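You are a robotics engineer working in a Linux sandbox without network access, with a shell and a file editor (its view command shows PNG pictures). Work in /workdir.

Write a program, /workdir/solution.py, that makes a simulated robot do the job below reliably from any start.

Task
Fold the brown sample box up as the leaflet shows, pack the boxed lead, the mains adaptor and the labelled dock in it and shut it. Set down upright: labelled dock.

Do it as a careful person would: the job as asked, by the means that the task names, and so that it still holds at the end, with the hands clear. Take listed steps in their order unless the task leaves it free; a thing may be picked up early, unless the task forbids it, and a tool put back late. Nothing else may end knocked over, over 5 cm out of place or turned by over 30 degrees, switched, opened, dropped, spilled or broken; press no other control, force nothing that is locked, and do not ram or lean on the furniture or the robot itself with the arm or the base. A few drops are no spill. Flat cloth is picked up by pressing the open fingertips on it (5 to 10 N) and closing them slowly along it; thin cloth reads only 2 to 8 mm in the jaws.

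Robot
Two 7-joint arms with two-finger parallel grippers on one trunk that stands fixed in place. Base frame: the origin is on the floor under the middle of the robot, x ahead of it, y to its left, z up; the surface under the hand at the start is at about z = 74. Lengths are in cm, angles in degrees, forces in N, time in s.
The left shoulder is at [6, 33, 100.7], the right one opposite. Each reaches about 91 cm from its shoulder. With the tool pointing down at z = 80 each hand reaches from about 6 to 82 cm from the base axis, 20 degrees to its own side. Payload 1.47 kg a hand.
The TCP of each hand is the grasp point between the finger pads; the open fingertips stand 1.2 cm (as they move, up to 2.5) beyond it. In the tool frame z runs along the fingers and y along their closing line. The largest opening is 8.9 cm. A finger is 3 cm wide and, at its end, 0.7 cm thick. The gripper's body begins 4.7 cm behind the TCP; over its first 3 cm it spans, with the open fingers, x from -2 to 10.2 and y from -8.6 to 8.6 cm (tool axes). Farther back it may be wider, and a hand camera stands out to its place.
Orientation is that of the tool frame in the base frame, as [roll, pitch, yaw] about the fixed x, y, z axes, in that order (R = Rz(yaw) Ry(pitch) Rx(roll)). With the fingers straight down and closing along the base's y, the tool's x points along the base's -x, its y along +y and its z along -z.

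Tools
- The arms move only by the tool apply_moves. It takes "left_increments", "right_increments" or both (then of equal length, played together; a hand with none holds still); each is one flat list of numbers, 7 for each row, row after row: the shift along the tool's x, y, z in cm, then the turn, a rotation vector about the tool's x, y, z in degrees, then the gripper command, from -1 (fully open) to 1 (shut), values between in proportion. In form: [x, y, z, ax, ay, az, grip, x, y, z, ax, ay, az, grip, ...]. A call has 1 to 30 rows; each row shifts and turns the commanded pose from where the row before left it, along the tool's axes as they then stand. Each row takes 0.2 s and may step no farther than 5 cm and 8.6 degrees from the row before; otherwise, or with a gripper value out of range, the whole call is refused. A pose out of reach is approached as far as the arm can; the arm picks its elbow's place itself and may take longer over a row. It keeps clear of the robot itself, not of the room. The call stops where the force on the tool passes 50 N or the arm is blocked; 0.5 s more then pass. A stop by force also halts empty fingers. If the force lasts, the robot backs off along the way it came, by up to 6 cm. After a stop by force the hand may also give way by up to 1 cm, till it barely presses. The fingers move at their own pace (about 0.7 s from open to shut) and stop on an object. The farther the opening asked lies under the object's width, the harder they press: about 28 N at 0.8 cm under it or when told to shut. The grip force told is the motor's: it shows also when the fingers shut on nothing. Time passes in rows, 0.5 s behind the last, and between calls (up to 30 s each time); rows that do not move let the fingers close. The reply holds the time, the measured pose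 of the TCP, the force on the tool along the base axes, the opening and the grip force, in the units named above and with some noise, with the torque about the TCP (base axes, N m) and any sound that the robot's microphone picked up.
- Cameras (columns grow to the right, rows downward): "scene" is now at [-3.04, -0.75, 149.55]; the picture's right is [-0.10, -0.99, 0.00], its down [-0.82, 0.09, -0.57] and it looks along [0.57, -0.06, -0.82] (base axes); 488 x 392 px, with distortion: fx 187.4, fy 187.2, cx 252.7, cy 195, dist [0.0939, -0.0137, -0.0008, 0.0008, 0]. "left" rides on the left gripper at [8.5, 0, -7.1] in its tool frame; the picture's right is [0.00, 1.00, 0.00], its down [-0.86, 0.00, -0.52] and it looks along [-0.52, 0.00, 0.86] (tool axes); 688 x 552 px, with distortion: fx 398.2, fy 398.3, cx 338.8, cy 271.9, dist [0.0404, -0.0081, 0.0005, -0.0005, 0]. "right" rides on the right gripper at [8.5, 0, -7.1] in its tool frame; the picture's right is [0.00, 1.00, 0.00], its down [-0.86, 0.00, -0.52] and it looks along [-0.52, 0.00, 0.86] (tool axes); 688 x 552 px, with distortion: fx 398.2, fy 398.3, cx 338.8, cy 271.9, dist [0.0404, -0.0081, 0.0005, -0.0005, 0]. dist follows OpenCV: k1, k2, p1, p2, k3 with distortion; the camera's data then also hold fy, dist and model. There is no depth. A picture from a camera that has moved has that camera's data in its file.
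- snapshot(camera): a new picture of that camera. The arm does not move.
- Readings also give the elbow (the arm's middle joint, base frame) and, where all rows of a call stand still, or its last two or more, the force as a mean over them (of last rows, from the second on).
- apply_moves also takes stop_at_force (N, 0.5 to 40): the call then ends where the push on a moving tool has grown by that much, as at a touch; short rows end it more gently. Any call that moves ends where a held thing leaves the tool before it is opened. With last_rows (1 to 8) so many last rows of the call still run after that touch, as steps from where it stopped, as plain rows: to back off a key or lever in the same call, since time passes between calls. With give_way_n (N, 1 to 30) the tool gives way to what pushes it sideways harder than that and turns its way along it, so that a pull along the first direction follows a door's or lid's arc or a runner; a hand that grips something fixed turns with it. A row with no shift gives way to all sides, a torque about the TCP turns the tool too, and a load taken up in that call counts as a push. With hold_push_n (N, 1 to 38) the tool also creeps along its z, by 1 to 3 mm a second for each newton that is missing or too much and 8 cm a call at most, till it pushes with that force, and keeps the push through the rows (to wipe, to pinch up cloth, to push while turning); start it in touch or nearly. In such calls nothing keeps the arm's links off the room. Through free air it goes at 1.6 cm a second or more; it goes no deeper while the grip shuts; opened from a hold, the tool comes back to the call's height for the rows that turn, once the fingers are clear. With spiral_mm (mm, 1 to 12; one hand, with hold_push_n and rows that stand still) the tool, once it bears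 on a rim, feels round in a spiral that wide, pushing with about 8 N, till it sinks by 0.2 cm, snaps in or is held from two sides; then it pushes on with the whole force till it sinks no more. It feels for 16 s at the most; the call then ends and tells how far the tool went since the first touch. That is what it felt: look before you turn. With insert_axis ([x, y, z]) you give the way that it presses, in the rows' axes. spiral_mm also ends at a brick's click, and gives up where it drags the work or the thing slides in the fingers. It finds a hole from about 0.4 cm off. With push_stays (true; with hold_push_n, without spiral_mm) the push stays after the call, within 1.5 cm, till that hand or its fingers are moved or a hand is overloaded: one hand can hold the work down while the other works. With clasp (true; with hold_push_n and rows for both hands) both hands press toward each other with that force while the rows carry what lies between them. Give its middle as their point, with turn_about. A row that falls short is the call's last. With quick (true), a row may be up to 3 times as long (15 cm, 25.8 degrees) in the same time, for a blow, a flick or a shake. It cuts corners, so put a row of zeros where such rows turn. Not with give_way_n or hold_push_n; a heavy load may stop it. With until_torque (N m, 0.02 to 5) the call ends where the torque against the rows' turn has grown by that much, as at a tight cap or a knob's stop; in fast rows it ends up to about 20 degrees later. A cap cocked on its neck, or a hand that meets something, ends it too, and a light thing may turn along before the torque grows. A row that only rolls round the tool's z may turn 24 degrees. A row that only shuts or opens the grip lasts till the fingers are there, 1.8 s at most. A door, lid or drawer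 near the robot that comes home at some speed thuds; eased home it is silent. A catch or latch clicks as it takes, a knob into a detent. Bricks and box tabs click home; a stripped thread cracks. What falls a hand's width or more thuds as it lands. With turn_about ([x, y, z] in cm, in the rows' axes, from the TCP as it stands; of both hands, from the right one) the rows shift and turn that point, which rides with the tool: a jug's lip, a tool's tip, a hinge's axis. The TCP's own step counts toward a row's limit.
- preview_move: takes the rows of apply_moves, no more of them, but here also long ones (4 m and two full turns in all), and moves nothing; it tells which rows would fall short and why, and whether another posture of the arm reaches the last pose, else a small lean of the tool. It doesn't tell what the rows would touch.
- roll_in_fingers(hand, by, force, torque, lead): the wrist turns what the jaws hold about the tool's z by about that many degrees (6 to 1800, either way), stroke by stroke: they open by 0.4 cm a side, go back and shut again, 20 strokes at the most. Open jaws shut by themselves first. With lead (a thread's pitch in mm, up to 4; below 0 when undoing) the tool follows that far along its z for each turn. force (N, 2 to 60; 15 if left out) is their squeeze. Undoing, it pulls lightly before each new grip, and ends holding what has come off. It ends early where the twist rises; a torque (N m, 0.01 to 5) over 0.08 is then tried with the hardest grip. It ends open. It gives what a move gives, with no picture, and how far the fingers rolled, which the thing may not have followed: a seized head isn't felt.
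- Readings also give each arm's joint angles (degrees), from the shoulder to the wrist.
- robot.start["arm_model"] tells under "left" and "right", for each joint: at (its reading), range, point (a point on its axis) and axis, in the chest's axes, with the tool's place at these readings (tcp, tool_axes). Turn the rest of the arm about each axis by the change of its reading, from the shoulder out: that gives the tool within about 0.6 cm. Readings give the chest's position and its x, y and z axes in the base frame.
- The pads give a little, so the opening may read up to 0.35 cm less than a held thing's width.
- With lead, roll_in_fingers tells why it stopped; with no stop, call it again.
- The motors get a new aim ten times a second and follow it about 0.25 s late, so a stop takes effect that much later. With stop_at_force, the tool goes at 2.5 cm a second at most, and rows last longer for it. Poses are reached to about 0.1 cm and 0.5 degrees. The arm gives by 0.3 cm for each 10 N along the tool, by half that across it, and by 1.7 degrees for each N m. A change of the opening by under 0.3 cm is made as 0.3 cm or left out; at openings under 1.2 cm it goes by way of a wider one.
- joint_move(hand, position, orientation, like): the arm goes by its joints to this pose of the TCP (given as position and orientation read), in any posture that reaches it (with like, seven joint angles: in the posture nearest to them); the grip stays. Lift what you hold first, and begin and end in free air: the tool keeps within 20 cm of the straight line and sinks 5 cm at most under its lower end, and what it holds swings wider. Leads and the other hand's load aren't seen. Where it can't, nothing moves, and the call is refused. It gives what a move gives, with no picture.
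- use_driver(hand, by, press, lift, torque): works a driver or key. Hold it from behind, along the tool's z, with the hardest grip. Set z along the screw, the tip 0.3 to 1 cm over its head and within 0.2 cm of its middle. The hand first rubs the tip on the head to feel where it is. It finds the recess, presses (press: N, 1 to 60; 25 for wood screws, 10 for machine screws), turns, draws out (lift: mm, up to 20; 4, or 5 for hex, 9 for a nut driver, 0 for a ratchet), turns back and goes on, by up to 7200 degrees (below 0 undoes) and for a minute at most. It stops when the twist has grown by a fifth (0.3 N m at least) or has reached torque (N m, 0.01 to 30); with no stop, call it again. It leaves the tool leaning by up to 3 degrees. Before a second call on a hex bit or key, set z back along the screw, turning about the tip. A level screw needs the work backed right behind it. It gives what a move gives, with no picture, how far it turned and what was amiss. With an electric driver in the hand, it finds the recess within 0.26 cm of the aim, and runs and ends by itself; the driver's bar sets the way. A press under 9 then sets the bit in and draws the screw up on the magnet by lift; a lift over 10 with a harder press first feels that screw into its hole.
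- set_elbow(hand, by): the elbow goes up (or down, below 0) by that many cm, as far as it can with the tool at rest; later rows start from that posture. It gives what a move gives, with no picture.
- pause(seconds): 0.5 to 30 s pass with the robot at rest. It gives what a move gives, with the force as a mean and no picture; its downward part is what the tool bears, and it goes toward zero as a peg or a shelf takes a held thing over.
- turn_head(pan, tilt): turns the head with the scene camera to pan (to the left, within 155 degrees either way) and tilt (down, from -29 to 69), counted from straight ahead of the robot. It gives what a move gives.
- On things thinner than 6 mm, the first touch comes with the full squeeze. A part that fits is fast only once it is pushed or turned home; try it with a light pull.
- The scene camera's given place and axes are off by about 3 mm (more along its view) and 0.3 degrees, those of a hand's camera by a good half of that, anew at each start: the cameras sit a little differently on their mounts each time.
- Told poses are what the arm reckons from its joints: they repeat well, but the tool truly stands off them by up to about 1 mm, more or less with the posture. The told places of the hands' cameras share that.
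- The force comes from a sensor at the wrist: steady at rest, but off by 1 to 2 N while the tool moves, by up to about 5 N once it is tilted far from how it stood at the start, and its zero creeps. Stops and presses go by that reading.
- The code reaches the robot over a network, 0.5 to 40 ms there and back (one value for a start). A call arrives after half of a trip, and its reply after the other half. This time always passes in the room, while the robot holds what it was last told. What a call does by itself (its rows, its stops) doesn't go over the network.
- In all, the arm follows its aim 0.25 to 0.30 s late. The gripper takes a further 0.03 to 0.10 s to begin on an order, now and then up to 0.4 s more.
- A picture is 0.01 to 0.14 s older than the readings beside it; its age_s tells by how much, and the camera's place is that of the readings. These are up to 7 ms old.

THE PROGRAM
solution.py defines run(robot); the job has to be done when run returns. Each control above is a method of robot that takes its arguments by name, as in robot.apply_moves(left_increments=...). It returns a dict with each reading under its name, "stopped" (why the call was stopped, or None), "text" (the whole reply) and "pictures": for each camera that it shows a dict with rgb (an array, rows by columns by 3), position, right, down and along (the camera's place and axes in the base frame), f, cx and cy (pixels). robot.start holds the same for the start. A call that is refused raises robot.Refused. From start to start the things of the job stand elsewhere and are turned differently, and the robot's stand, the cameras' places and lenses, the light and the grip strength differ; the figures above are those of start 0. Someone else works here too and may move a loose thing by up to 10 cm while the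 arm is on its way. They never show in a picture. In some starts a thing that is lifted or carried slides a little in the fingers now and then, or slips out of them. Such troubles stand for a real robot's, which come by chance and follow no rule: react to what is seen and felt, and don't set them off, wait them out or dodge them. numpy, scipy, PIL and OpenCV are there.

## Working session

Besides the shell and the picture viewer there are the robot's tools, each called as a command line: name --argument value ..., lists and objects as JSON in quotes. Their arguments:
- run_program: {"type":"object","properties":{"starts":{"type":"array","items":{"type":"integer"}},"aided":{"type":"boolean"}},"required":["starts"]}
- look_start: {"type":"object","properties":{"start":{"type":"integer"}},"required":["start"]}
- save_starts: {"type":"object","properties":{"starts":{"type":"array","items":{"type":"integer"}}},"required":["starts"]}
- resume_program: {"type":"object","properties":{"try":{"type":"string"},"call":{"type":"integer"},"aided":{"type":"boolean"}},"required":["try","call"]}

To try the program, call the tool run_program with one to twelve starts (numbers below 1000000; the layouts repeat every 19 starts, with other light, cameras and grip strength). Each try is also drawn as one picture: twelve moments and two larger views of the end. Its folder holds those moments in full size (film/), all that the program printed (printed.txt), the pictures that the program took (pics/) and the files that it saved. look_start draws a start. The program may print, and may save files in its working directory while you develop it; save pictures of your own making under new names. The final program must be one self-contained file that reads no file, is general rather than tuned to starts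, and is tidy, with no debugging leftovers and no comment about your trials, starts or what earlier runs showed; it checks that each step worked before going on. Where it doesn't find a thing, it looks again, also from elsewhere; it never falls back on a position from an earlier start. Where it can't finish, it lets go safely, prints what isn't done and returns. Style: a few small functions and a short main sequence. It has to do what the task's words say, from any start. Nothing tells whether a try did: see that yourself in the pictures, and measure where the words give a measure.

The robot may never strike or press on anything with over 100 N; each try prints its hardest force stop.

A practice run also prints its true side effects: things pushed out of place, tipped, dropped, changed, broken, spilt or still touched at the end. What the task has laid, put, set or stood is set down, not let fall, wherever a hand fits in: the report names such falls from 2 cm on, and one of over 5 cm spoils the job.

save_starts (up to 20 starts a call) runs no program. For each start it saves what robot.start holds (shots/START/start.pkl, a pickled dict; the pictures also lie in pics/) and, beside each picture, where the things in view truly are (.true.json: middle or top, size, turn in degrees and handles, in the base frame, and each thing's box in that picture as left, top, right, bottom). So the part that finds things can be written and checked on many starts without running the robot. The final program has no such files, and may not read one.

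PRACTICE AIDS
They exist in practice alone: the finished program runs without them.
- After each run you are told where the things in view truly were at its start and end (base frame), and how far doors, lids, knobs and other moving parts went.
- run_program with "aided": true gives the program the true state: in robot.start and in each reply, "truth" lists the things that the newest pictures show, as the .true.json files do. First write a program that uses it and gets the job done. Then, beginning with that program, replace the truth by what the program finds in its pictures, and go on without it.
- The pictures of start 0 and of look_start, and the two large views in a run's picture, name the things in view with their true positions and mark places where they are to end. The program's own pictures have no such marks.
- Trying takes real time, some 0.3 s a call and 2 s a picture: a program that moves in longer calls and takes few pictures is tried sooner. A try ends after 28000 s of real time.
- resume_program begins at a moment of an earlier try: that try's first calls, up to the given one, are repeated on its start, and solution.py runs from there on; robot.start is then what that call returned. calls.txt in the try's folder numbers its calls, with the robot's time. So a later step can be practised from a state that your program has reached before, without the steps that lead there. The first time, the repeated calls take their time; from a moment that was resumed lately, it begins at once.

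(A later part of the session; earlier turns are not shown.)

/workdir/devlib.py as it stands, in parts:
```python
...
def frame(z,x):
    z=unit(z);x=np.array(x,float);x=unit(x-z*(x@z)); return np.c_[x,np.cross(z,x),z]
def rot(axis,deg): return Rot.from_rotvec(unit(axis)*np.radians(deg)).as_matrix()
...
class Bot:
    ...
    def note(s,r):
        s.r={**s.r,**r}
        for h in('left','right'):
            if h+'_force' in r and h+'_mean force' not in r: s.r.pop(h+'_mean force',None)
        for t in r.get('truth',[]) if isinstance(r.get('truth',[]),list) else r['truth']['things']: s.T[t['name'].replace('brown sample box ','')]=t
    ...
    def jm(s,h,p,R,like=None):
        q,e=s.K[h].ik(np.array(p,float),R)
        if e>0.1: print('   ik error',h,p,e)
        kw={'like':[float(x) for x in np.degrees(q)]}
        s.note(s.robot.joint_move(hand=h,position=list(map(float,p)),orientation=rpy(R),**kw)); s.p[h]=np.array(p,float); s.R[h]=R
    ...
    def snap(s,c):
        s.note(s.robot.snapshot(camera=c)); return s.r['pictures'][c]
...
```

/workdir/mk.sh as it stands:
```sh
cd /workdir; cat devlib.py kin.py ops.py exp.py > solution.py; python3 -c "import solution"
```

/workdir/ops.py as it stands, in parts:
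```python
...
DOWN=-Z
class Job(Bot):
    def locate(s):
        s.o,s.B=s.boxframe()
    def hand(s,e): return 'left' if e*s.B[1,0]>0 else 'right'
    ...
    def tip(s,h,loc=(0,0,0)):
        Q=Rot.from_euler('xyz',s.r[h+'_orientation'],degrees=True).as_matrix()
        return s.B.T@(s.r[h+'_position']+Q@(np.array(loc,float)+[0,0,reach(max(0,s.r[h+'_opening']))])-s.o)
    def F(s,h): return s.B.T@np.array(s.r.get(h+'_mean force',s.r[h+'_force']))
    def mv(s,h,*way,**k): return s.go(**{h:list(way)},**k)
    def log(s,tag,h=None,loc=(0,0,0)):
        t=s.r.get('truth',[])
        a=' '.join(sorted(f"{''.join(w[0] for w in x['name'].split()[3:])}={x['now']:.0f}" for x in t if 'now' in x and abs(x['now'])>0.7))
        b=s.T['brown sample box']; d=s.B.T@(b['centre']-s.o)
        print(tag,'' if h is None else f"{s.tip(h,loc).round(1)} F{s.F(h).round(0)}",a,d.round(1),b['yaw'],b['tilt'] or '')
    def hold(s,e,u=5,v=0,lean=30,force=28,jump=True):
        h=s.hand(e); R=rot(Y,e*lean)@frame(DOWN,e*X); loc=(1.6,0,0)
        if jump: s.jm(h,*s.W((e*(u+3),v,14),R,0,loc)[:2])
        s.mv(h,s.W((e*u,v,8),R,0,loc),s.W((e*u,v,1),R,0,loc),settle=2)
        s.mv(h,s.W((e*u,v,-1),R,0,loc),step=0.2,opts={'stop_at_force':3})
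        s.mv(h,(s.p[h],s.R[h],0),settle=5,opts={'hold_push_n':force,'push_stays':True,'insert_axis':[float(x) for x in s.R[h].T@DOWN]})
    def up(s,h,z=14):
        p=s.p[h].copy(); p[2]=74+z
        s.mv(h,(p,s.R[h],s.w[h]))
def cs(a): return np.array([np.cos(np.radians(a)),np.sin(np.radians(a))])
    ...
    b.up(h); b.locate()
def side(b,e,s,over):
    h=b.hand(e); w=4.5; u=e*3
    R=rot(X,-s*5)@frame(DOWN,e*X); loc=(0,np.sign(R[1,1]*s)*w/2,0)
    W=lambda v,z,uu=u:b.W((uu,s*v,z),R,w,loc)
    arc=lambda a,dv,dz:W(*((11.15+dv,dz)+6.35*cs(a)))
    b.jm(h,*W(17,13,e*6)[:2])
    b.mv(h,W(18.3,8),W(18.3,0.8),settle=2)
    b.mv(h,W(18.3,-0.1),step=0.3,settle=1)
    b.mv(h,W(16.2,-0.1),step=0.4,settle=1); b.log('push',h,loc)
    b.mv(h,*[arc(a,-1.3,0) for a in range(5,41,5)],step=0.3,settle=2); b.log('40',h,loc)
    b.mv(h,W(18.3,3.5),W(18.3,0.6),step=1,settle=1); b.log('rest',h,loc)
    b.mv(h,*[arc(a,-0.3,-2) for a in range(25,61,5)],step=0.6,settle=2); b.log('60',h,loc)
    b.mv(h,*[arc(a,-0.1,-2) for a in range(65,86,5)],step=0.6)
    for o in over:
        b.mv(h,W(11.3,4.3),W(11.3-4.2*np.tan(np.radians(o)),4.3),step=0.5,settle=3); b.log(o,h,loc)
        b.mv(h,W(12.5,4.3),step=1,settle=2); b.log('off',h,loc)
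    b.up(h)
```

run_program --starts '[18]' --aided true

```text
start 18: the program ran to its end; ended at 81 s after 37 calls; force stops 0; side effects: sample box is still touched; picture: runs/018_start18/film.png
truly, at the start (base frame, cm): brown sample box middle [44.5, 24.1, 74.1], turned 179.0 degrees; boxed lead middle [55.5, -32.1, 75.4], turned -126.0 degrees; brown sample box inside top [44.5, 24.0, 74.3], turned 179.0 degrees; mains adaptor middle [49.1, -27.0, 75.7], turned -131.0 degrees; labelled dock middle [42.5, -21.7, 76.8], turned -124.0 degrees; brown sample box left side middle [58.8, 23.8, 74.1], turned to 0.0 degrees (shut 90.0, open 0.0); brown sample box left back ear middle [58.5, 12.5, 74.1], turned to 0.0 degrees (shut 90.0, open 0.0); brown sample box back wall middle [44.2, 12.3, 74.1], turned to -0.0 degrees (shut 90.0, open 0.0); brown sample box left front ear middle [59.0, 35.0, 74.1], turned to -0.0 degrees (shut 90.0, open 0.0); brown sample box front wall middle [44.8, 35.9, 74.1], turned to -0.0 degrees (shut 90.0, open 0.0); brown sample box wall top middle [44.9, 39.4, 74.1], turned to -0.0 degrees (shut 90.0, open 0.0); brown sample box left lid wing middle [57.0, 0.3, 74.1], turned to 0.0 degrees (shut 90.0, open 0.0); brown sample box lid middle [43.9, 1.0, 74.1], turned to 0.0 degrees (shut 90.0, open 0.0); brown sample box inner wall middle [44.9, 42.9, 74.1], turned to -0.0 degrees (shut 90.0, open 0.0); brown sample box right side middle [30.2, 24.5, 74.1], turned to 0.0 degrees (shut 90.0, open 0.0); brown sample box right back ear middle [29.9, 13.2, 74.1], turned to 0.0 degrees (shut 90.0, open 0.0)
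truly, at the end (base frame, cm): brown sample box middle [46.0, 20.9, 74.1], turned 177.0 degrees; boxed lead middle [55.7, -32.9, 75.4], turned -123.0 degrees; brown sample box inside top [46.0, 20.7, 74.3], turned 177.0 degrees; mains adaptor middle [49.0, -28.2, 75.7], turned -128.0 degrees; labelled dock middle [42.0, -23.4, 76.8], turned -121.0 degrees; brown sample box back wall middle [45.4, 9.0, 74.2], turned to 0.0 degrees (shut 90.0, open 0.0); brown sample box left side middle [59.3, 20.1, 76.5], turned to 48.0 degrees (shut 90.0, open 0.0); brown sample box right side middle [32.7, 21.6, 76.4], turned to 46.4 degrees (shut 90.0, open 0.0); brown sample box left front ear middle [59.9, 31.4, 76.5], turned to 0.0 degrees (shut 90.0, open 0.0); brown sample box left back ear middle [58.7, 8.9, 76.5], turned to 0.0 degrees (shut 90.0, open 0.0); brown sample box right back ear middle [32.1, 10.3, 76.4], turned to 0.0 degrees (shut 90.0, open 0.0); brown sample box front wall middle [46.7, 32.7, 74.2], turned to 0.0 degrees (shut 90.0, open 0.0); brown sample box lid middle [44.8, -2.2, 74.2], turned to -0.0 degrees (shut 90.0, open 0.0); brown sample box wall top middle [46.9, 36.2, 74.2], turned to -0.0 degrees (shut 90.0, open 0.0); brown sample box right front ear middle [33.3, 32.8, 76.4], turned to 0.0 degrees (shut 90.0, open 0.0); brown sample box left lid wing middle [57.9, -3.3, 74.2], turned to 0.0 degrees (shut 90.0, open 0.0)
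truly, parts that move: brown sample box left side turns from 90 (shut) to 0 (open) degrees: 0 at the start, 0 to 96.1 on the way, 48 at the end; brown sample box left back ear turns from 90 (shut) to 0 (open) degrees: 0 at the start, 0 to 0 on the way, 0 at the end; brown sample box back wall turns from 90 (shut) to 0 (open) degrees: -0 at the start, -0 to -0 on the way, 0 at the end; brown sample box left front ear turns from 90 (shut) to 0 (open) degrees: -0 at the start, -0 to -0 on the way, 0 at the end; brown sample box front wall turns from 90 (shut) to 0 (open) degrees: -0 at the start, -0 to -0 on the way, 0 at the end; brown sample box wall top turns from 90 (shut) to 0 (open) degrees: -0 at the start, -0 to -0 on the way, -0 at the end; brown sample box left lid wing turns from 90 (shut) to 0 (open) degrees: 0 at the start, 0 to 0 on the way, 0 at the end; brown sample box lid turns from 90 (shut) to 0 (open) degrees: 0 at the start, 0 to 0 on the way, -0 at the end
pressed [-0.  -0.1  0.3] F[ 1.  2. 10.]  [0.  0.  0.1] 179.0 
slid [ 0.2 -0.   0.2] F[4. 0. 8.]  [2.5 0.6 0.1] 177.0 
   stopped: stopped in row 3 (left hand): the held thing left the tool; the commanded pose is now the measured one
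push [ 3.  16.9  0. ] F[ 1. 15. 13.]  [ 0.2 -0.3  0.1] 177.0 
40 [ 3.2 15.2  4. ] F[2. 9. 2.] rs=38 [ 0.3 -0.7  0.1] 177.0 
rest [ 3.  18.3  0.6] F[-0. -0.  1.] rs=13 [ 0.3 -0.7  0.1] 177.0 
60 [ 3.2 14.7  3.5] F[ 3. 14.  7.] rs=41 [ 0.4 -1.   0.1] 176.0 
12 [ 3.  10.5  4.3] F[-1.  4.  1.] rs=85 [ 0.4 -1.   0.1] 176.0 
off [ 3.  12.4  4.3] F[ 0.  1. -1.] rs=68 [ 0.4 -1.   0.1] 176.0 
16 [ 3.  10.1  4.4] F[-1.  3.  2.] rs=91 [ 0.4 -1.   0.1] 176.0 
off [ 3.  12.4  4.4] F[-0.  1. -1.] rs=68 [ 0.4 -1.   0.1] 176.0 
push [  3.2 -16.9   0.4] F[  1. -12.   1.] ls=3 rs=46 [-0.   0.3  0.1] 177.0 
40 [  3.2 -15.1   4.5] F[ 2. -7.  2.] ls=45 rs=46 [-0.   0.4  0.1] 177.0 
rest [  3.  -18.2   0.7] F[0. 0. 1.] ls=14 rs=46 [-0.   0.4  0.1] 177.0 
60 [  3.  -14.6   4.1] F[-0. -7.  4.] ls=52 rs=46 [-0.   0.4  0.1] 177.0 
16 [  3.  -10.4   4.6] F[-0. -4.  2.] ls=96 rs=46 [0.1 0.4 0.1] 177.0 
off [  3.  -12.5   4.3] F[-0. -1. -1.] ls=74 rs=46 [0.1 0.4 0.1] 177.0
```

```bash
cd /workdir && tail -3 runs/018_start18/calls.txt | cut -c1-200; cat >> ops.py <<'E'
def crease(b,e,s,angs,wait=0):
    h=b.hand(e); u=e*3; R=frame(DOWN,e*X); loc=(0,-np.sign(R[1,1]*s)*0.6,0)
    W=lambda v,z,uu=u:b.W((uu,s*v,z),R,0,loc)
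    def arc(a):
        c,sn=cs(a)
        if a<90: return W(11.15+6.35*c+0.15*sn+0.3,6.35*sn-1.5)
        return W(11.15+5*c+0.15*sn,0.15+5*sn-0.15*c)
    b.mv(h,W(18.3,9),W(18.3,2),settle=2)
    b.mv(h,*[arc(a) for a in range(40,81,10)],step=1)
    for A in angs:
        b.mv(h,*[arc(a) for a in np.linspace(90,A,8)],step=1,settle=3); b.log(A,h,loc)
        if wait: b.note(b.robot.pause(seconds=wait)); b.log('held',h,loc)
        b.mv(h,*[arc(a) for a in np.linspace(A,50,12)],step=1,settle=3); b.log('off',h,loc)
    b.up(h)
E
cat > exp.py <<'E'
def run(robot):
    b=Job(robot); b.locate()
    crease(b,1,1,[110,130,150,165])
    crease(b,1,-1,[110,130],wait=20)
    b.note(robot.pause(seconds=30)); b.log('later')
    b.snap('scene')
E
sh mk.sh
```

```text
35 79.6 s apply_moves
36 81.0 s apply_moves
37 81.0 s snapshot
```

resume_program --try "018_start18" --call 37 --aided true

```text
start 18: the program ran to its end; ended at 212 s after 22 calls; force stops 0; side effects: sample box is still touched; picture: runs/019_start18/film.png
truly, at the start (base frame, cm): brown sample box middle [44.5, 24.1, 74.1], turned 179.0 degrees; boxed lead middle [55.5, -32.1, 75.4], turned -126.0 degrees; brown sample box inside top [44.5, 24.0, 74.3], turned 179.0 degrees; mains adaptor middle [49.1, -27.0, 75.7], turned -131.0 degrees; labelled dock middle [42.5, -21.7, 76.8], turned -124.0 degrees; brown sample box left side middle [58.8, 23.8, 74.1], turned to 0.0 degrees (shut 90.0, open 0.0); brown sample box left back ear middle [58.5, 12.5, 74.1], turned to 0.0 degrees (shut 90.0, open 0.0); brown sample box back wall middle [44.2, 12.3, 74.1], turned to -0.0 degrees (shut 90.0, open 0.0); brown sample box left front ear middle [59.0, 35.0, 74.1], turned to -0.0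 degrees (shut 90.0, open 0.0); brown sample box front wall middle [44.8, 35.9, 74.1], turned to -0.0 degrees (shut 90.0, open 0.0); brown sample box wall top middle [44.9, 39.4, 74.1], turned to -0.0 degrees (shut 90.0, open 0.0); brown sample box left lid wing middle [57.0, 0.3, 74.1], turned to 0.0 degrees (shut 90.0, open 0.0); brown sample box lid middle [43.9, 1.0, 74.1], turned to 0.0 degrees (shut 90.0, open 0.0); brown sample box inner wall middle [44.9, 42.9, 74.1], turned to -0.0 degrees (shut 90.0, open 0.0); brown sample box right side middle [30.2, 24.5, 74.1], turned to 0.0 degrees (shut 90.0, open 0.0); brown sample box right back ear middle [29.9, 13.2, 74.1], turned to 0.0 degrees (shut 90.0, open 0.0)
truly, at the end (base frame, cm): brown sample box middle [46.1, 20.9, 74.1], turned 177.0 degrees; boxed lead middle [55.7, -32.9, 75.4], turned -123.0 degrees; brown sample box inside top [46.1, 20.8, 74.3], turned 177.0 degrees; mains adaptor middle [49.0, -28.2, 75.7], turned -128.0 degrees; labelled dock middle [42.0, -23.4, 76.8], turned -121.0 degrees; brown sample box back wall middle [45.5, 9.1, 74.1], turned to 0.0 degrees (shut 90.0, open 0.0); brown sample box left side middle [57.9, 20.3, 77.2], turned to 77.6 degrees (shut 90.0, open 0.0); brown sample box right side middle [34.7, 21.5, 77.3], turned to 84.2 degrees (shut 90.0, open 0.0); brown sample box left back ear middle [57.3, 9.1, 77.2], turned to 0.0 degrees (shut 90.0, open 0.0); brown sample box left front ear middle [58.5, 31.6, 77.2], turned to 0.0 degrees (shut 90.0, open 0.0); brown sample box right back ear middle [32.5, 10.8, 77.1], turned to -31.8 degrees (shut 90.0, open 0.0); brown sample box front wall middle [46.7, 32.7, 74.1], turned to -0.0 degrees (shut 90.0, open 0.0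); brown sample box lid middle [44.9, -2.2, 74.1], turned to -0.0 degrees (shut 90.0, open 0.0); brown sample box wall top middle [46.9, 36.2, 74.1], turned to 0.0 degrees (shut 90.0, open 0.0); brown sample box right front ear middle [33.7, 32.4, 77.1], turned to -31.9 degrees (shut 90.0, open 0.0); brown sample box left lid wing middle [58.0, -3.2, 74.2], turned to 0.0 degrees (shut 90.0, open 0.0)
truly, parts that move: brown sample box left side turns from 90 (shut) to 0 (open) degrees: 0 at the start, 0 to 130.8 on the way, 77.6 at the end; brown sample box left back ear turns from 90 (shut) to 0 (open) degrees: 0 at the start, 0 to 0 on the way, 0 at the end; brown sample box back wall turns from 90 (shut) to 0 (open) degrees: -0 at the start, -0 to -0 on the way, 0 at the end; brown sample box left front ear turns from 90 (shut) to 0 (open) degrees: -0 at the start, -0 to -0 on the way, 0 at the end; brown sample box front wall turns from 90 (shut) to 0 (open) degrees: -0 at the start, -0 to -0 on the way, -0 at the end; brown sample box wall top turns from 90 (shut) to 0 (open) degrees: -0 at the start, -0 to -0 on the way, 0 at the end; brown sample box left lid wing turns from 90 (shut) to 0 (open) degrees: 0 at the start, 0 to 0 on the way, 0 at the end; brown sample box lid turns from 90 (shut) to 0 (open) degrees: 0 at the start, 0 to 0 on the way, -0 at the end
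110 [3.  9.6 4.9] F[ 0.  3. -0.] ls=48 rs=113 [ 0.  -0.1  0.1] 177.0 
off [ 3.  15.7  3.4] F[-0.  0. -0.] ls=48 rs=58 [ 0.  -0.1  0.1] 177.0 
130 [3.  8.1 4.2] F[-1.  2.  0.] ls=48 rs=129 [ 0.  -0.1  0.1] 177.0 
off [ 3.  15.6  3.4] F[-0. -0. -0.] ls=48 rs=68 [ 0.  -0.1  0.1] 177.0 
150 [3.  7.  3.1] F[ 2.  8. 10.] ls=48 rbe=-18 rfe=-18 rs=143 [ 0.  -0.1  0.1] 177.0 
off [ 3.  15.6  3.5] F[-0. -0.  0.] ls=48 rbe=-5 rfe=-5 rs=76 [ 0.  -0.1  0.1] 177.0 
165 [3.  6.4 2. ] F[ 0. 13. 21.] ls=48 rbe=-66 rfe=-66 rs=158 [ 0.  -0.1  0.1] 177.0 
off [ 3.  15.7  3.5] F[-0. -0. -0.] ls=48 rbe=-32 rfe=-32 rs=84 [ 0.  -0.1  0.1] 177.0 
110 [ 3.  -9.7  5. ] F[ 1. -2.  1.] ls=114 rbe=-32 rfe=-32 rs=84 [ 0.  -0.1  0.1] 177.0 
held [ 2.9 -9.6  5. ] F[ 1. -2.  1.] ls=114 rbe=-32 rfe=-32 rs=84 [ 0.  -0.1  0.1] 177.0 
off [  3.  -15.6   3.4] F[-0. -0. -0.] ls=67 rbe=-32 rfe=-32 rs=84 [ 0.  -0.1  0.1] 177.0 
130 [ 3.  -8.1  4.2] F[ 0. -2.  1.] ls=131 rbe=-32 rfe=-32 rs=84 [ 0.  -0.1  0.1] 177.0 
held [ 3.  -8.1  4.2] F[ 1. -2.  1.] ls=131 rbe=-32 rfe=-32 rs=84 [ 0.  -0.1  0.1] 177.0 
off [  3.  -15.6   3.4] F[-0. -0. -0.] ls=78 rbe=-32 rfe=-32 rs=84 [ 0.  -0.1  0.1] 177.0 
later  ls=78 rbe=-32 rfe=-32 rs=84 [ 0.  -0.1  0.1] 177.0
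```

```bash
cd /workdir
python3 - <<'E'
s=open('ops.py').read()
s=s.replace("""    for A in angs:
""","""    for A,wait in angs:
""").replace("if wait: b.note(b.robot.pause(seconds=wait)); b.log('held',h,loc)","""for i in range(0,wait,30): b.note(b.robot.pause(seconds=min(30,wait-i))); print('   held',b.F(h))""")
s=s.replace("np.linspace(A,50,12)","np.linspace(A,45,12)")
open('ops.py','w').write(s)
E
cat > exp.py <<'E'
def run(robot):
    import time
    b=Job(robot); b.locate(); t=time.time()
    crease(b,1,1,[(133,5),(133,10),(133,30),(133,60),(133,120)])
    crease(b,1,-1,[(91,30),(91,120)])
    print(time.time()-t)
E
sh mk.sh
```

```text
(no output)
```

resume_program --try "018_start18" --call 37 --aided true

```text
start 18: the program ran to its end; ended at 529 s after 34 calls; force stops 0; side effects: sample box is still touched; picture: runs/020_start18/film.png
truly, at the start (base frame, cm): brown sample box middle [44.5, 24.1, 74.1], turned 179.0 degrees; boxed lead middle [55.5, -32.1, 75.4], turned -126.0 degrees; brown sample box inside top [44.5, 24.0, 74.3], turned 179.0 degrees; mains adaptor middle [49.1, -27.0, 75.7], turned -131.0 degrees; labelled dock middle [42.5, -21.7, 76.8], turned -124.0 degrees; brown sample box left side middle [58.8, 23.8, 74.1], turned to 0.0 degrees (shut 90.0, open 0.0); brown sample box left back ear middle [58.5, 12.5, 74.1], turned to 0.0 degrees (shut 90.0, open 0.0); brown sample box back wall middle [44.2, 12.3, 74.1], turned to -0.0 degrees (shut 90.0, open 0.0); brown sample box left front ear middle [59.0, 35.0, 74.1], turned to -0.0 degrees (shut 90.0, open 0.0); brown sample box front wall middle [44.8, 35.9, 74.1], turned to -0.0 degrees (shut 90.0, open 0.0); brown sample box wall top middle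 [44.9, 39.4, 74.1], turned to -0.0 degrees (shut 90.0, open 0.0); brown sample box left lid wing middle [57.0, 0.3, 74.1], turned to 0.0 degrees (shut 90.0, open 0.0); brown sample box lid middle [43.9, 1.0, 74.1], turned to 0.0 degrees (shut 90.0, open 0.0); brown sample box inner wall middle [44.9, 42.9, 74.1], turned to -0.0 degrees (shut 90.0, open 0.0); brown sample box right side middle [30.2, 24.5, 74.1], turned to 0.0 degrees (shut 90.0, open 0.0); brown sample box right back ear middle [29.9, 13.2, 74.1], turned to 0.0 degrees (shut 90.0, open 0.0)
truly, at the end (base frame, cm): brown sample box middle [46.1, 21.0, 74.1], turned 177.0 degrees; boxed lead middle [55.7, -32.9, 75.4], turned -123.0 degrees; brown sample box inside top [46.1, 20.8, 74.3], turned 177.0 degrees; mains adaptor middle [49.0, -28.2, 75.7], turned -128.0 degrees; labelled dock middle [42.0, -23.4, 76.8], turned -121.0 degrees; brown sample box back wall middle [45.5, 9.2, 74.1], turned to 0.0 degrees (shut 90.0, open 0.0); brown sample box left side middle [59.0, 20.3, 76.8], turned to 57.5 degrees (shut 90.0, open 0.0); brown sample box right side middle [34.3, 21.6, 77.2], turned to 77.5 degrees (shut 90.0, open 0.0); brown sample box right back ear middle [33.7, 10.3, 77.2], turned to 0.0 degrees (shut 90.0, open 0.0); brown sample box left back ear middle [58.4, 9.1, 76.8], turned to 0.0 degrees (shut 90.0, open 0.0); brown sample box left front ear middle [59.5, 31.6, 76.8], turned to 0.0 degrees (shut 90.0, open 0.0); brown sample box front wall middle [46.7, 32.8, 74.1], turned to -0.0 degrees (shut 90.0, open 0.0); brown sample box lid middle [45.0, -2.1, 74.1], turned to -0.0 degrees (shut 90.0, open 0.0); brown sample box right front ear middle [34.9, 32.8, 77.2], turned to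 0.0 degrees (shut 90.0, open 0.0); brown sample box wall top middle [46.9, 36.3, 74.1], turned to 0.0 degrees (shut 90.0, open 0.0); brown sample box left lid wing middle [58.1, -3.2, 74.2], turned to 0.0 degrees (shut 90.0, open 0.0)
truly, parts that move: brown sample box left side turns from 90 (shut) to 0 (open) degrees: 0 at the start, 0 to 99 on the way, 57.5 at the end; brown sample box left back ear turns from 90 (shut) to 0 (open) degrees: 0 at the start, 0 to 0 on the way, 0 at the end; brown sample box back wall turns from 90 (shut) to 0 (open) degrees: -0 at the start, -0 to -0 on the way, 0 at the end; brown sample box left front ear turns from 90 (shut) to 0 (open) degrees: -0 at the start, -0 to -0 on the way, 0 at the end; brown sample box front wall turns from 90 (shut) to 0 (open) degrees: -0 at the start, -0 to -0 on the way, -0 at the end; brown sample box wall top turns from 90 (shut) to 0 (open) degrees: -0 at the start, -0 to -0 on the way, 0 at the end; brown sample box left lid wing turns from 90 (shut) to 0 (open) degrees: 0 at the start, 0 to 0 on the way, 0 at the end; brown sample box lid turns from 90 (shut) to 0 (open) degrees: 0 at the start, 0 to 0 on the way, -0 at the end
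133 [3.  7.9 4. ] F[-1.  2.  1.] ls=48 rs=132 [ 0.  -0.1  0.1] 177.0 
   held [-0.58  0.74  2.  ]
off [ 3.  16.1  3.1] F[-1. -0.  0.] ls=48 rs=76 [ 0.  -0.1  0.1] 177.0 
133 [3.  7.9 4. ] F[-0.  2.  1.] ls=48 rs=131 [ 0.  -0.1  0.1] 177.0 
   held [-0.06  0.95  1.74]
off [ 3.  16.1  3.1] F[-0. -0.  0.] ls=48 rs=78 [ 0.  -0.1  0.1] 177.0 
133 [3.  7.9 4. ] F[-1.  2.  1.] ls=48 rs=131 [ 0.  -0.1  0.1] 177.0 
   held [-0.19  1.05  1.17]
off [ 3.  16.1  3.1] F[-0.  0.  0.] ls=48 rs=78 [ 0.  -0.1  0.1] 177.0 
133 [3.  7.9 4. ] F[-0.  1.  1.] ls=48 rs=131 [ 0.  -0.1  0.1] 177.0 
   held [0.33 0.77 1.39]
   held [0.32 0.75 1.48]
off [ 3.  16.1  3.1] F[-0. -0.  0.] ls=48 rs=78 [ 0.  -0.1  0.1] 177.0 
133 [3.  7.9 4. ] F[0. 1. 1.] ls=48 rs=131 [ 0.  -0.1  0.1] 177.0 
   held [0.37 0.73 1.63]
   held [0.45 0.84 1.65]
   held [0.46 0.98 1.58]
   held [0.26 0.92 1.53]
off [ 3.  16.1  3.2] F[-0. -0. -0.] ls=48 rs=78 [ 0.1 -0.1  0.1] 177.0 
91 [  3.  -11.2   5.3] F[ 1. -2.  0.] ls=99 rs=78 [ 0.1 -0.1  0.1] 177.0 
   held [ 0.77 -1.92  1.03]
off [  3.  -15.9   3.1] F[-0.  0. -0.] ls=58 rs=78 [ 0.1 -0.1  0.1] 177.0 
91 [  3.  -11.3   5.2] F[-1. -2. -0.] ls=98 rs=78 [ 0.1 -0.1  0.1] 177.0 
   held [-0.59 -1.51 -0.01]
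   held [ 0.42 -1.5  -0.75]
   held [ 0.4  -1.39 -0.52]
   held [ 0.34 -1.36 -0.35]
off [  3.  -16.    3.1] F[-0.  0. -0.] ls=58 rs=78 [ 0.1 -0.1  0.1] 177.0 
665.518012046814
```

```bash
cd /workdir
python3 - <<'E'
s=open('ops.py').read()
i=s.index('def side(')
s=s[:i]+'''def side(b,e,s,top=145):
    h=b.hand(e); w=4.5; u=e*3
    R=rot(X,-s*5)@frame(DOWN,e*X); loc=(0,np.sign(R[1,1]*s)*w/2,0)
    W=lambda v,z:b.W((u,s*v,z),R,w,loc)
    arc=lambda a,dv,dz:W(*((11.15+dv,dz)+6.35*cs(a)))
    b.mv(h,W(18.3,10),W(18.3,0.8),step=4,settle=1)
    b.mv(h,W(18.3,-0.1),step=0.3,settle=1)
    b.mv(h,W(16.2,-0.1),step=0.4,settle=1); b.log('push',h,loc)
    b.mv(h,*[arc(a,-1.3+a/100,0) for a in range(5,56,5)],step=0.3); b.log('55',h,loc)
    b.mv(h,W(18,6),W(18,9),step=2); b.log('rest',h,loc)
    R=frame(DOWN,e*X); loc=(0,-np.sign(R[1,1]*s)*0.6,0); w=0
    def arc(a):
        c,sn=cs(a)
        if a<90: return W(11.15+6.35*c+0.15*sn+0.3,6.35*sn-1.5)
        return W(11.15+5*c+0.15*sn,0.15+5*sn-0.15*c)
    b.mv(h,W(18.5,9),W(18.5,1),step=2.5)
    b.mv(h,*[arc(a) for a in range(25,61,5)],step=0.6); b.log('60',h,loc)
    b.mv(h,*[arc(a) for a in (70,80,*np.linspace(90,top,8))],step=1,settle=2); b.log('top',h,loc)
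    b.note(b.robot.pause(seconds=6))
    b.mv(h,*[arc(a) for a in np.linspace(top,90,4)],W(13,6),W(13,11),step=2); b.log('off',h,loc)
def ear(b,e,s,tilt=87,top=145):
    h=b.hand(e); d=np.array([0,s*cs(tilt)[0],cs(tilt)[1]]); H=np.array([8.15 if e>0 else -8.5,s*11.15,0.15])
    near=s*b.B[0,1]<0
    def W(a,t,w,r=4.0):
        rad=rot(d,-e*s*a)@(e*X)
        return b.W(H+r*rad+t*d,frame(-d,rad if near else -rad),w)
    b.jm(h,*W(0,11,3)[:2])
    b.mv(h,W(0,9,3.5),W(0,3.5,3.5),W(0,3.5,0.6),step=2,settle=3); b.log('fork',h)
    b.mv(h,*[W(a,3.5,0.6) for a in np.linspace(0,top,20)[1:]],settle=2); b.log('top',h)
    b.note(b.robot.pause(seconds=6))
    b.mv(h,*[W(a,3.5,0.6) for a in np.linspace(top,83,9)[1:]],W(83,3.5,2),W(83,12,2),step=2); b.log('off',h)
'''
open('ops.py','w').write(s)
E
cat > exp.py <<'E'
def run(robot):
    b=Job(robot); b.locate()
    b.jm('left',*b.W((12,0,22),frame(DOWN,X),0)[:2])
    b.hold(-1)
    side(b,1,1); b.locate()
    side(b,1,-1); b.locate()
    b.up('right',10); b.hold(-1,u=22,lean=15,force=15,jump=False)
    ear(b,1,-1); ear(b,1,1)
    b.snap('scene')
    b.up('right',12); b.hold(1,u=18,lean=15,force=15)
    ear(b,-1,-1); ear(b,-1,1)
    b.snap('scene')
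E
sh mk.sh
```

```text
(no output)
```

run_program --starts '[18]' --aided true

```text
start 18: the program ran to its end; ended at 182 s after 56 calls; force stops 0; side effects: sample box inner is still touched; picture: runs/021_start18/film.png
truly, at the start (base frame, cm): brown sample box middle [44.5, 24.1, 74.1], turned 179.0 degrees; boxed lead middle [55.5, -32.1, 75.4], turned -126.0 degrees; brown sample box inside top [44.5, 24.0, 74.3], turned 179.0 degrees; mains adaptor middle [49.1, -27.0, 75.7], turned -131.0 degrees; labelled dock middle [42.5, -21.7, 76.8], turned -124.0 degrees; brown sample box left side middle [58.8, 23.8, 74.1], turned to 0.0 degrees (shut 90.0, open 0.0); brown sample box left back ear middle [58.5, 12.5, 74.1], turned to 0.0 degrees (shut 90.0, open 0.0); brown sample box back wall middle [44.2, 12.3, 74.1], turned to -0.0 degrees (shut 90.0, open 0.0); brown sample box left front ear middle [59.0, 35.0, 74.1], turned to -0.0 degrees (shut 90.0, open 0.0); brown sample box front wall middle [44.8, 35.9, 74.1], turned to -0.0 degrees (shut 90.0, open 0.0); brown sample box wall top middle [44.9, 39.4, 74.1], turned to -0.0 degrees (shut 90.0, open 0.0); brown sample box left lid wing middle [57.0, 0.3, 74.1], turned to 0.0 degrees (shut 90.0, open 0.0); brown sample box lid middle [43.9, 1.0, 74.1], turned to 0.0 degrees (shut 90.0, open 0.0); brown sample box inner wall middle [44.9, 42.9, 74.1], turned to -0.0 degrees (shut 90.0, open 0.0); brown sample box right side middle [30.2, 24.5, 74.1], turned to 0.0 degrees (shut 90.0, open 0.0); brown sample box right back ear middle [29.9, 13.2, 74.1], turned to 0.0 degrees (shut 90.0, open 0.0)
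truly, at the end (base frame, cm): brown sample box middle [45.0, 24.6, 74.2], turned 179.0 degrees; boxed lead middle [55.5, -32.1, 75.4], turned -126.0 degrees; brown sample box inside top [45.0, 24.5, 74.3], turned 179.0 degrees; mains adaptor middle [49.1, -27.0, 75.7], turned -131.0 degrees; labelled dock middle [42.5, -21.7, 76.8], turned -124.0 degrees; brown sample box wall top middle [45.3, 39.9, 74.1], turned to -0.0 degrees (shut 90.0, open 0.0); brown sample box inner wall middle [45.3, 43.4, 74.1], turned to 0.1 degrees (shut 90.0, open 0.0); brown sample box front wall middle [45.2, 36.5, 74.1], turned to -0.0 degrees (shut 90.0, open 0.0); brown sample box left front ear middle [59.5, 35.7, 74.5], turned to -0.0 degrees (shut 90.0, open 0.0); brown sample box right front ear middle [30.9, 36.1, 74.2], turned to 0.0 degrees (shut 90.0, open 0.0); brown sample box right back ear middle [30.5, 13.6, 74.2], turned to 0.0 degrees (shut 90.0, open 0.0); brown sample box back wall middle [44.8, 12.8, 74.1], turned to 0.0 degrees (shut 90.0, open 0.0); brown sample box right side middle [30.7, 24.9, 74.2], turned to 0.2 degrees (shut 90.0, open 0.0); brown sample box right lid wing middle [31.5, 1.3, 74.2], turned to 0.1 degrees (shut 90.0, open 0.0); brown sample box lid middle [44.6, 1.5, 74.1], turned to 0.0 degrees (shut 90.0, open 0.0); brown sample box left side middle [59.3, 24.4, 74.5], turned to 5.8 degrees (shut 90.0, open 0.0)
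truly, parts that move: brown sample box left side turns from 90 (shut) to 0 (open) degrees: 0 at the start, 0 to 5.8 on the way, 5.8 at the end; brown sample box left back ear turns from 90 (shut) to 0 (open) degrees: 0 at the start, 0 to 0.1 on the way, 0 at the end; brown sample box back wall turns from 90 (shut) to 0 (open) degrees: -0 at the start, -0 to -0 on the way, 0 at the end; brown sample box left front ear turns from 90 (shut) to 0 (open) degrees: -0 at the start, -0 to -0 on the way, -0 at the end; brown sample box front wall turns from 90 (shut) to 0 (open) degrees: -0 at the start, -0 to -0 on the way, -0 at the end; brown sample box wall top turns from 90 (shut) to 0 (open) degrees: -0 at the start, -0 to -0 on the way, -0 at the end; brown sample box left lid wing turns from 90 (shut) to 0 (open) degrees: 0 at the start, 0 to 0.1 on the way, 0.1 at the end; brown sample box lid turns from 90 (shut) to 0 (open) degrees: 0 at the start, 0 to 0 on the way, 0 at the end
push [ 3.1 16.8  0.1] F[ 1. 14. 13.]  [ 0.3 -0.4  0.1] 178.0 
55 [ 3.  13.9  5.3] F[-0.  0.  0.]  [ 0.4 -0.7  0.1] 178.0 
rest [ 3. 18.  9.] F[-0.  0.  0.]  [ 0.4 -0.7  0.1] 178.0 
60 [ 3.  14.7  4. ] F[-0.  0.  0.]  [ 0.4 -0.7  0.1] 178.0 
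top [3.  7.1 3.2] F[-0. -0.  0.]  [ 0.4 -0.7  0.1] 178.0 
off [ 3.  13.  11.1] F[-0. -0. -0.]  [ 0.4 -0.7  0.1] 178.0 
push [  3.3 -17.    0.4] F[  0. -11.   0.] ls=3 [0.1 0.2 0.1] 179.0 
55 [  3.1 -14.1   5.3] F[-0.  0. -0.] ls=6 [0.1 0.2 0.1] 179.0 
rest [  3.  -18.1   9.2] F[-1.  0. -0.] ls=6 [0.1 0.2 0.1] 179.0 
60 [  3.1 -14.8   4.1] F[-0. -0.  0.] ls=6 [0.1 0.2 0.1] 179.0 
top [ 3.  -7.3  3.2] F[-0.  0. -0.] ls=6 [0.1 0.2 0.1] 179.0 
off [  3.  -13.1  11.1] F[-1.  0. -0.] ls=6 [0.1 0.2 0.1] 179.0 
fork [ 12.2 -11.4   3.7] F[-0. -0.  0.] ls=6 [0.  0.  0.2] 179.0 
top [ 4.9 -9.2  3.7] F[-0.  0.  0.] ls=6 [0.  0.  0.2] 179.0 
off [ 8.7 -8.  12.4] F[-0. -0. -0.] ls=6 [0.  0.  0.2] 179.0 
fork [12.1 11.3  3.6] F[-0. -0. -0.]  [0.  0.  0.2] 179.0 
top [4.9 9.  3.8] F[-0.  0. -0.]  [0.  0.  0.2] 179.0 
off [ 8.7  7.8 12.3] F[-0. -0.  0.]  [0.  0.  0.2] 179.0 
fork [-12.6 -11.3   3.6] F[-0. -0.  0.] ls=6 [0.  0.  0.2] 179.0 
top [-5.2 -9.1  3.8] F[-0. -0.  0.] ls=6 [0.  0.  0.2] 179.0 
off [-9.  -7.9 12.3] F[-0. -0. -0.] ls=6 [0.  0.  0.2] 179.0 
fork [-12.6  11.3   3.7] F[ 0. -1. -0.] ls=6 [0.  0.  0.2] 179.0 
top [-5.2  9.2  3.8] F[ 0. -0.  0.] ls=6 [0.  0.  0.2] 179.0 
off [-9.   7.8 12.3] F[-0. -0.  0.] ls=6 [0.  0.  0.2] 179.0
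```

```bash
cd /workdir
head -12 runs/021_start18/calls.txt; cat > exp.py <<'E'
def trial(b,s,face,pre,yaw=0,z0=-0.1,tilt=0,u=3):
    b.locate(); h='left'; e=1
    w=8 if face=='pad' else 0
    R=rot(Z,yaw)@rot(X,-s*tilt)@frame(DOWN,e*X)
    sg=np.sign(R[1,1]*s)
    loc=(0,sg*w/2,0) if face=='pad' else (0,-sg*0.6,0)
    off=1.6*abs(np.sin(np.radians(yaw)))
    W=lambda v,z:b.W((u,s*(v+off),z),R,w,loc)
    if b.tip(h)[1]*s<5 or abs(b.w[h]-w)>1: b.up(h,7); b.mv(h,W(18.3,5),step=4.5)
    b.mv(h,W(18.1,0.6),W(18.1,z0),W(17.3,z0),W(17.5-pre,z0),step=0.5)
    out=f'{s:2} {face:4} pre{pre} y{yaw} z{z0} t{tilt} F{b.F(h)[1:].round(0)}'
    n='right side' if s>0 else 'left side'
    for z in (0.5,1.0,1.7):
        b.mv(h,W(17.5-pre,z),step=0.3)
        out+=f" | {b.T[n]['now']:.0f} {abs(b.F(h)[1]):.0f} {b.tip(h,loc)[2]-6.35*np.sin(np.radians(b.T[n]['now'])):.2f}"
    print(out)
    b.mv(h,W(18.3,1.5),step=1)
def run(robot):
    b=Job(robot); b.locate()
    b.jm('left',*b.W((12,0,22),frame(DOWN,X),0)[:2])
    b.hold(-1,force=38)
    for k in [dict(face='back',pre=1.0),dict(face='back',pre=1.8),dict(face='back',pre=1.8,yaw=10),dict(face='back',pre=1.8,z0=-0.8),dict(face='back',pre=1.0,z0=-0.8,tilt=-3),
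              dict(face='pad',pre=0.6,tilt=3),dict(face='pad',pre=1.0,tilt=3),dict(face='pad',pre=1.0,tilt=3,z0=-0.8),dict(face='pad',pre=1.8,tilt=3,z0=-0.8)]:
        for s in (1,-1): trial(b,s,**k)
E
sh mk.sh
```

```text
1 5.7 s joint_move
2 11.6 s joint_move
3 13.8 s apply_moves
4 15.5 s apply_moves
5 17.2 s apply_moves
6 20.6 s apply_moves
7 21.9 s apply_moves
8 24.5 s apply_moves
9 29.6 s apply_moves
10 31.2 s apply_moves
11 34.0 s apply_moves
12 36.5 s apply_moves
```

run_program --starts '[18]' --aided true

```text
start 18: the program ran to its end; ended at 234 s after 131 calls; force stops 5, the hardest at 64 N; side effects: none; picture: runs/022_start18/film.png
truly, at the start (base frame, cm): brown sample box middle [44.5, 24.1, 74.1], turned 179.0 degrees; boxed lead middle [55.5, -32.1, 75.4], turned -126.0 degrees; brown sample box inside top [44.5, 24.0, 74.3], turned 179.0 degrees; mains adaptor middle [49.1, -27.0, 75.7], turned -131.0 degrees; labelled dock middle [42.5, -21.7, 76.8], turned -124.0 degrees; brown sample box left side middle [58.8, 23.8, 74.1], turned to 0.0 degrees (shut 90.0, open 0.0); brown sample box left back ear middle [58.5, 12.5, 74.1], turned to 0.0 degrees (shut 90.0, open 0.0); brown sample box back wall middle [44.2, 12.3, 74.1], turned to -0.0 degrees (shut 90.0, open 0.0); brown sample box left front ear middle [59.0, 35.0, 74.1], turned to -0.0 degrees (shut 90.0, open 0.0); brown sample box front wall middle [44.8, 35.9, 74.1], turned to -0.0 degrees (shut 90.0, open 0.0); brown sample box wall top middle [44.9, 39.4, 74.1], turned to -0.0 degrees (shut 90.0, open 0.0); brown sample box left lid wing middle [57.0, 0.3, 74.1], turned to 0.0 degrees (shut 90.0, open 0.0); brown sample box lid middle [43.9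, 1.0, 74.1], turned to 0.0 degrees (shut 90.0, open 0.0); brown sample box inner wall middle [44.9, 42.9, 74.1], turned to -0.0 degrees (shut 90.0, open 0.0); brown sample box right side middle [30.2, 24.5, 74.1], turned to 0.0 degrees (shut 90.0, open 0.0); brown sample box right back ear middle [29.9, 13.2, 74.1], turned to 0.0 degrees (shut 90.0, open 0.0)
truly, at the end (base frame, cm): brown sample box middle [39.1, 22.1, 74.2], turned -174.0 degrees; brown sample box inside top [39.1, 21.9, 74.3], turned -174.0 degrees; mains adaptor middle [49.1, -27.2, 75.7], turned -131.0 degrees; labelled dock middle [42.4, -22.0, 76.8], turned -124.0 degrees; brown sample box left side middle [53.4, 23.5, 74.2], turned to -0.0 degrees (shut 90.0, open 0.0); brown sample box left front ear middle [52.2, 34.7, 74.2], turned to 0.0 degrees (shut 90.0, open 0.0); brown sample box back wall middle [40.3, 10.3, 74.2], turned to -0.0 degrees (shut 90.0, open 0.0); brown sample box left back ear middle [54.5, 12.3, 74.2], turned to 0.0 degrees (shut 90.0, open 0.0); brown sample box front wall middle [38.0, 33.9, 74.2], turned to -0.0 degrees (shut 90.0, open 0.0); brown sample box wall top middle [37.6, 37.3, 74.2], turned to 0.0 degrees (shut 90.0, open 0.0); brown sample box right side middle [24.9, 20.7, 74.2], turned to 0.0 degrees (shut 90.0, open 0.0); brown sample box lid middle [41.4, -0.9, 74.2], turned to 0.0 degrees (shut 90.0, open 0.0); brown sample box right back ear middle [26.0, 9.5, 74.2], turned to 0.0 degrees (shut 90.0, open 0.0); brown sample box left lid wing middle [54.5, 0.0, 74.2], turned to 0.0 degrees (shut 90.0, open 0.0); brown sample box inner wall middle [37.3, 40.7, 74.2], turned to 0.0 degrees (shut 90.0, open 0.0); brown sample box right front ear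 middle [23.8, 31.9, 74.2], turned to 0.0 degrees (shut 90.0, open 0.0)
truly, parts that move: brown sample box left side turns from 90 (shut) to 0 (open) degrees: 0 at the start, 0 to 3 on the way, -0 at the end; brown sample box left back ear turns from 90 (shut) to 0 (open) degrees: 0 at the start, 0 to 0 on the way, 0 at the end; brown sample box back wall turns from 90 (shut) to 0 (open) degrees: -0 at the start, -0 to -0 on the way, -0 at the end; brown sample box left front ear turns from 90 (shut) to 0 (open) degrees: -0 at the start, -0 to -0 on the way, 0 at the end; brown sample box front wall turns from 90 (shut) to 0 (open) degrees: -0 at the start, -0 to -0 on the way, -0 at the end; brown sample box wall top turns from 90 (shut) to 0 (open) degrees: -0 at the start, -0 to -0 on the way, 0 at the end; brown sample box left lid wing turns from 90 (shut) to 0 (open) degrees: 0 at the start, 0 to 0 on the way, 0 at the end; brown sample box lid turns from 90 (shut) to 0 (open) degrees: 0 at the start, 0 to 0 on the way, 0 at the end
   stopped: stopped in row 14 (left hand): the force on the tool passed its limit at 64 N (the readings are from after the stop); the commanded pose is now the measured one
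 1 back pre1.0 y0 z-0.1 t0 F[-1.  2.] | -0 0 0.45 | -0 0 1.00 | -0 0 1.73
-1 back pre1.0 y0 z-0.1 t0 F[-5.  1.] | 3 3 0.03 | 0 0 0.87 | 0 0 1.62
   stopped: stopped in row 13 (left hand): the force on the tool passed its limit at 50 N (the readings are from after the stop); the commanded pose is now the measured one
 1 back pre1.8 y0 z-0.1 t0 F[0. 0.] | -0 0 0.53 | -0 0 1.01 | -0 0 1.70
-1 back pre1.8 y0 z-0.1 t0 F[-2.  3.] | 1 0 0.36 | 1 0 0.92 | 1 0 1.59
   stopped: stopped in row 14 (left hand): the force on the tool passed its limit at 50 N (the readings are from after the stop); the commanded pose is now the measured one
 1 back pre1.8 y10 z-0.1 t0 F[-1.  2.] | -0 0 0.50 | -0 0 0.98 | -0 0 1.66
-1 back pre1.8 y10 z-0.1 t0 F[-3.  3.] | 0 0 0.33 | 0 0 0.82 | 0 0 1.54
   stopped: stopped in row 12 (left hand): the force on the tool passed its limit at 50 N (the readings are from after the stop); the commanded pose is now the measured one
 1 back pre1.8 y0 z-0.8 t0 F[-0.  0.] | -0 0 0.42 | -0 0 1.04 | -0 0 1.67
-1 back pre1.8 y0 z-0.8 t0 F[-8. 12.] | -0 0 0.35 | -0 0 0.84 | -0 0 1.52
   stopped: stopped in row 16 (left hand): the force on the tool passed its limit at 54 N (the readings are from after the stop); the commanded pose is now the measured one
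 1 back pre1.0 y0 z-0.8 t-3 F[2. 5.] | -0 0 0.47 | -0 0 0.96 | -0 0 1.68
-1 back pre1.0 y0 z-0.8 t-3 F[-7. 10.] | -0 0 0.53 | -0 0 1.01 | -0 0 1.69
 1 pad  pre0.6 y0 z-0.1 t3 F[6. 9.] | 0 0 0.37 | 0 0 0.83 | 0 0 1.53
-1 pad  pre0.6 y0 z-0.1 t3 F[-2.  2.] | -0 0 0.48 | -0 0 0.93 | -0 0 1.66
 1 pad  pre1.0 y0 z-0.1 t3 F[7. 9.] | 0 0 0.33 | 0 0 0.85 | 0 0 1.50
-1 pad  pre1.0 y0 z-0.1 t3 F[-2.  2.] | 0 0 0.39 | 0 0 0.99 | 0 0 1.60
 1 pad  pre1.0 y0 z-0.8 t3 F[17. 28.] | 0 0 0.26 | 0 0 0.77 | 0 0 1.42
-1 pad  pre1.0 y0 z-0.8 t3 F[-7. 10.] | -0 0 0.38 | -0 0 0.84 | -0 0 1.57
 1 pad  pre1.8 y0 z-0.8 t3 F[18. 29.] | -0 0 0.25 | -0 0 0.74 | -0 0 1.49
   stopped: stopped in row 4 (left hand): the held thing left the tool; the commanded pose is now the measured one
-1 pad  pre1.8 y0 z-0.8 t3 F[-7. 10.] | -0 1 -0.01 | -0 0 0.94 | -0 0 1.62
```

```bash
cd /workdir
cat > exp.py <<'E'
def trial(b,s,face,P,yaw=0,Fz=2,tilt=0,u=3,verbose=False):
    b.locate(); h='left'; e=1
    w=8 if face=='pad' else 0
    R=rot(Z,yaw)@rot(X,-s*tilt)@frame(DOWN,e*X)
    sg=np.sign(R[1,1]*s)
    loc=(0,sg*w/2,0) if face=='pad' else (0,-sg*0.6,0)
    off=1.6*abs(np.sin(np.radians(yaw)))
    W=lambda v,z:b.W((u,s*(v+off),z),R,w,loc)
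    if b.tip(h)[1]*s<5 or abs(b.w[h]-w)>1: b.up(h,7); b.mv(h,W(18.3,5),step=4.5)
    b.mv(h,W(17.8,0.5),step=1.5,settle=1)
    v,z=17.8,0.0
    b.mv(h,W(v,z),step=0.2,settle=2)
    for i in range(12):
        F=b.F(h); push=s*F[1]
        if verbose: print('    ',round(v,2),round(z,2),b.tip(h,loc),F)
        if push-0.6*F[2]>P-0.7 and abs(F[2]-Fz)<2.5: break
        z+=np.clip((F[2]-Fz)*0.035,-0.2,0.25); v-=np.clip((P-push+0.6*F[2])*0.07,-0.1,0.3)
        if F[2]<0.7: z-=0.1
        b.mv(h,W(v,z),step=0.2,settle=1)
    out=f'{s:2} {face:4} P{P} y{yaw} t{tilt} n{i} v{v:.2f} z{z:.2f} F{b.F(h)[1:].round(0)}'
    n='right side' if s>0 else 'left side'
    for dz in (0.5,1.0,1.6):
        b.mv(h,W(v,z+dz),step=0.25)
        out+=f" | {b.T[n]['now']:.0f} {abs(b.F(h)[1]):.0f} {b.tip(h,loc)[2]-6.35*np.sin(np.radians(b.T[n]['now'])):.2f}"
    print(out)
    b.mv(h,W(18.3,1.5),step=1)
def run(robot):
    b=Job(robot); b.locate()
    b.hold(-1,force=38,jump=False)
    for i,k in enumerate([dict(face='back',P=8),dict(face='back',P=14),dict(face='back',P=14,yaw=10),
              dict(face='pad',P=5,tilt=3),dict(face='pad',P=9,tilt=3),dict(face='pad',P=14,tilt=3)]):
        for s in (1,-1): trial(b,s,verbose=i==1,**k)
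E
sh mk.sh
```

```text
(no output)
```

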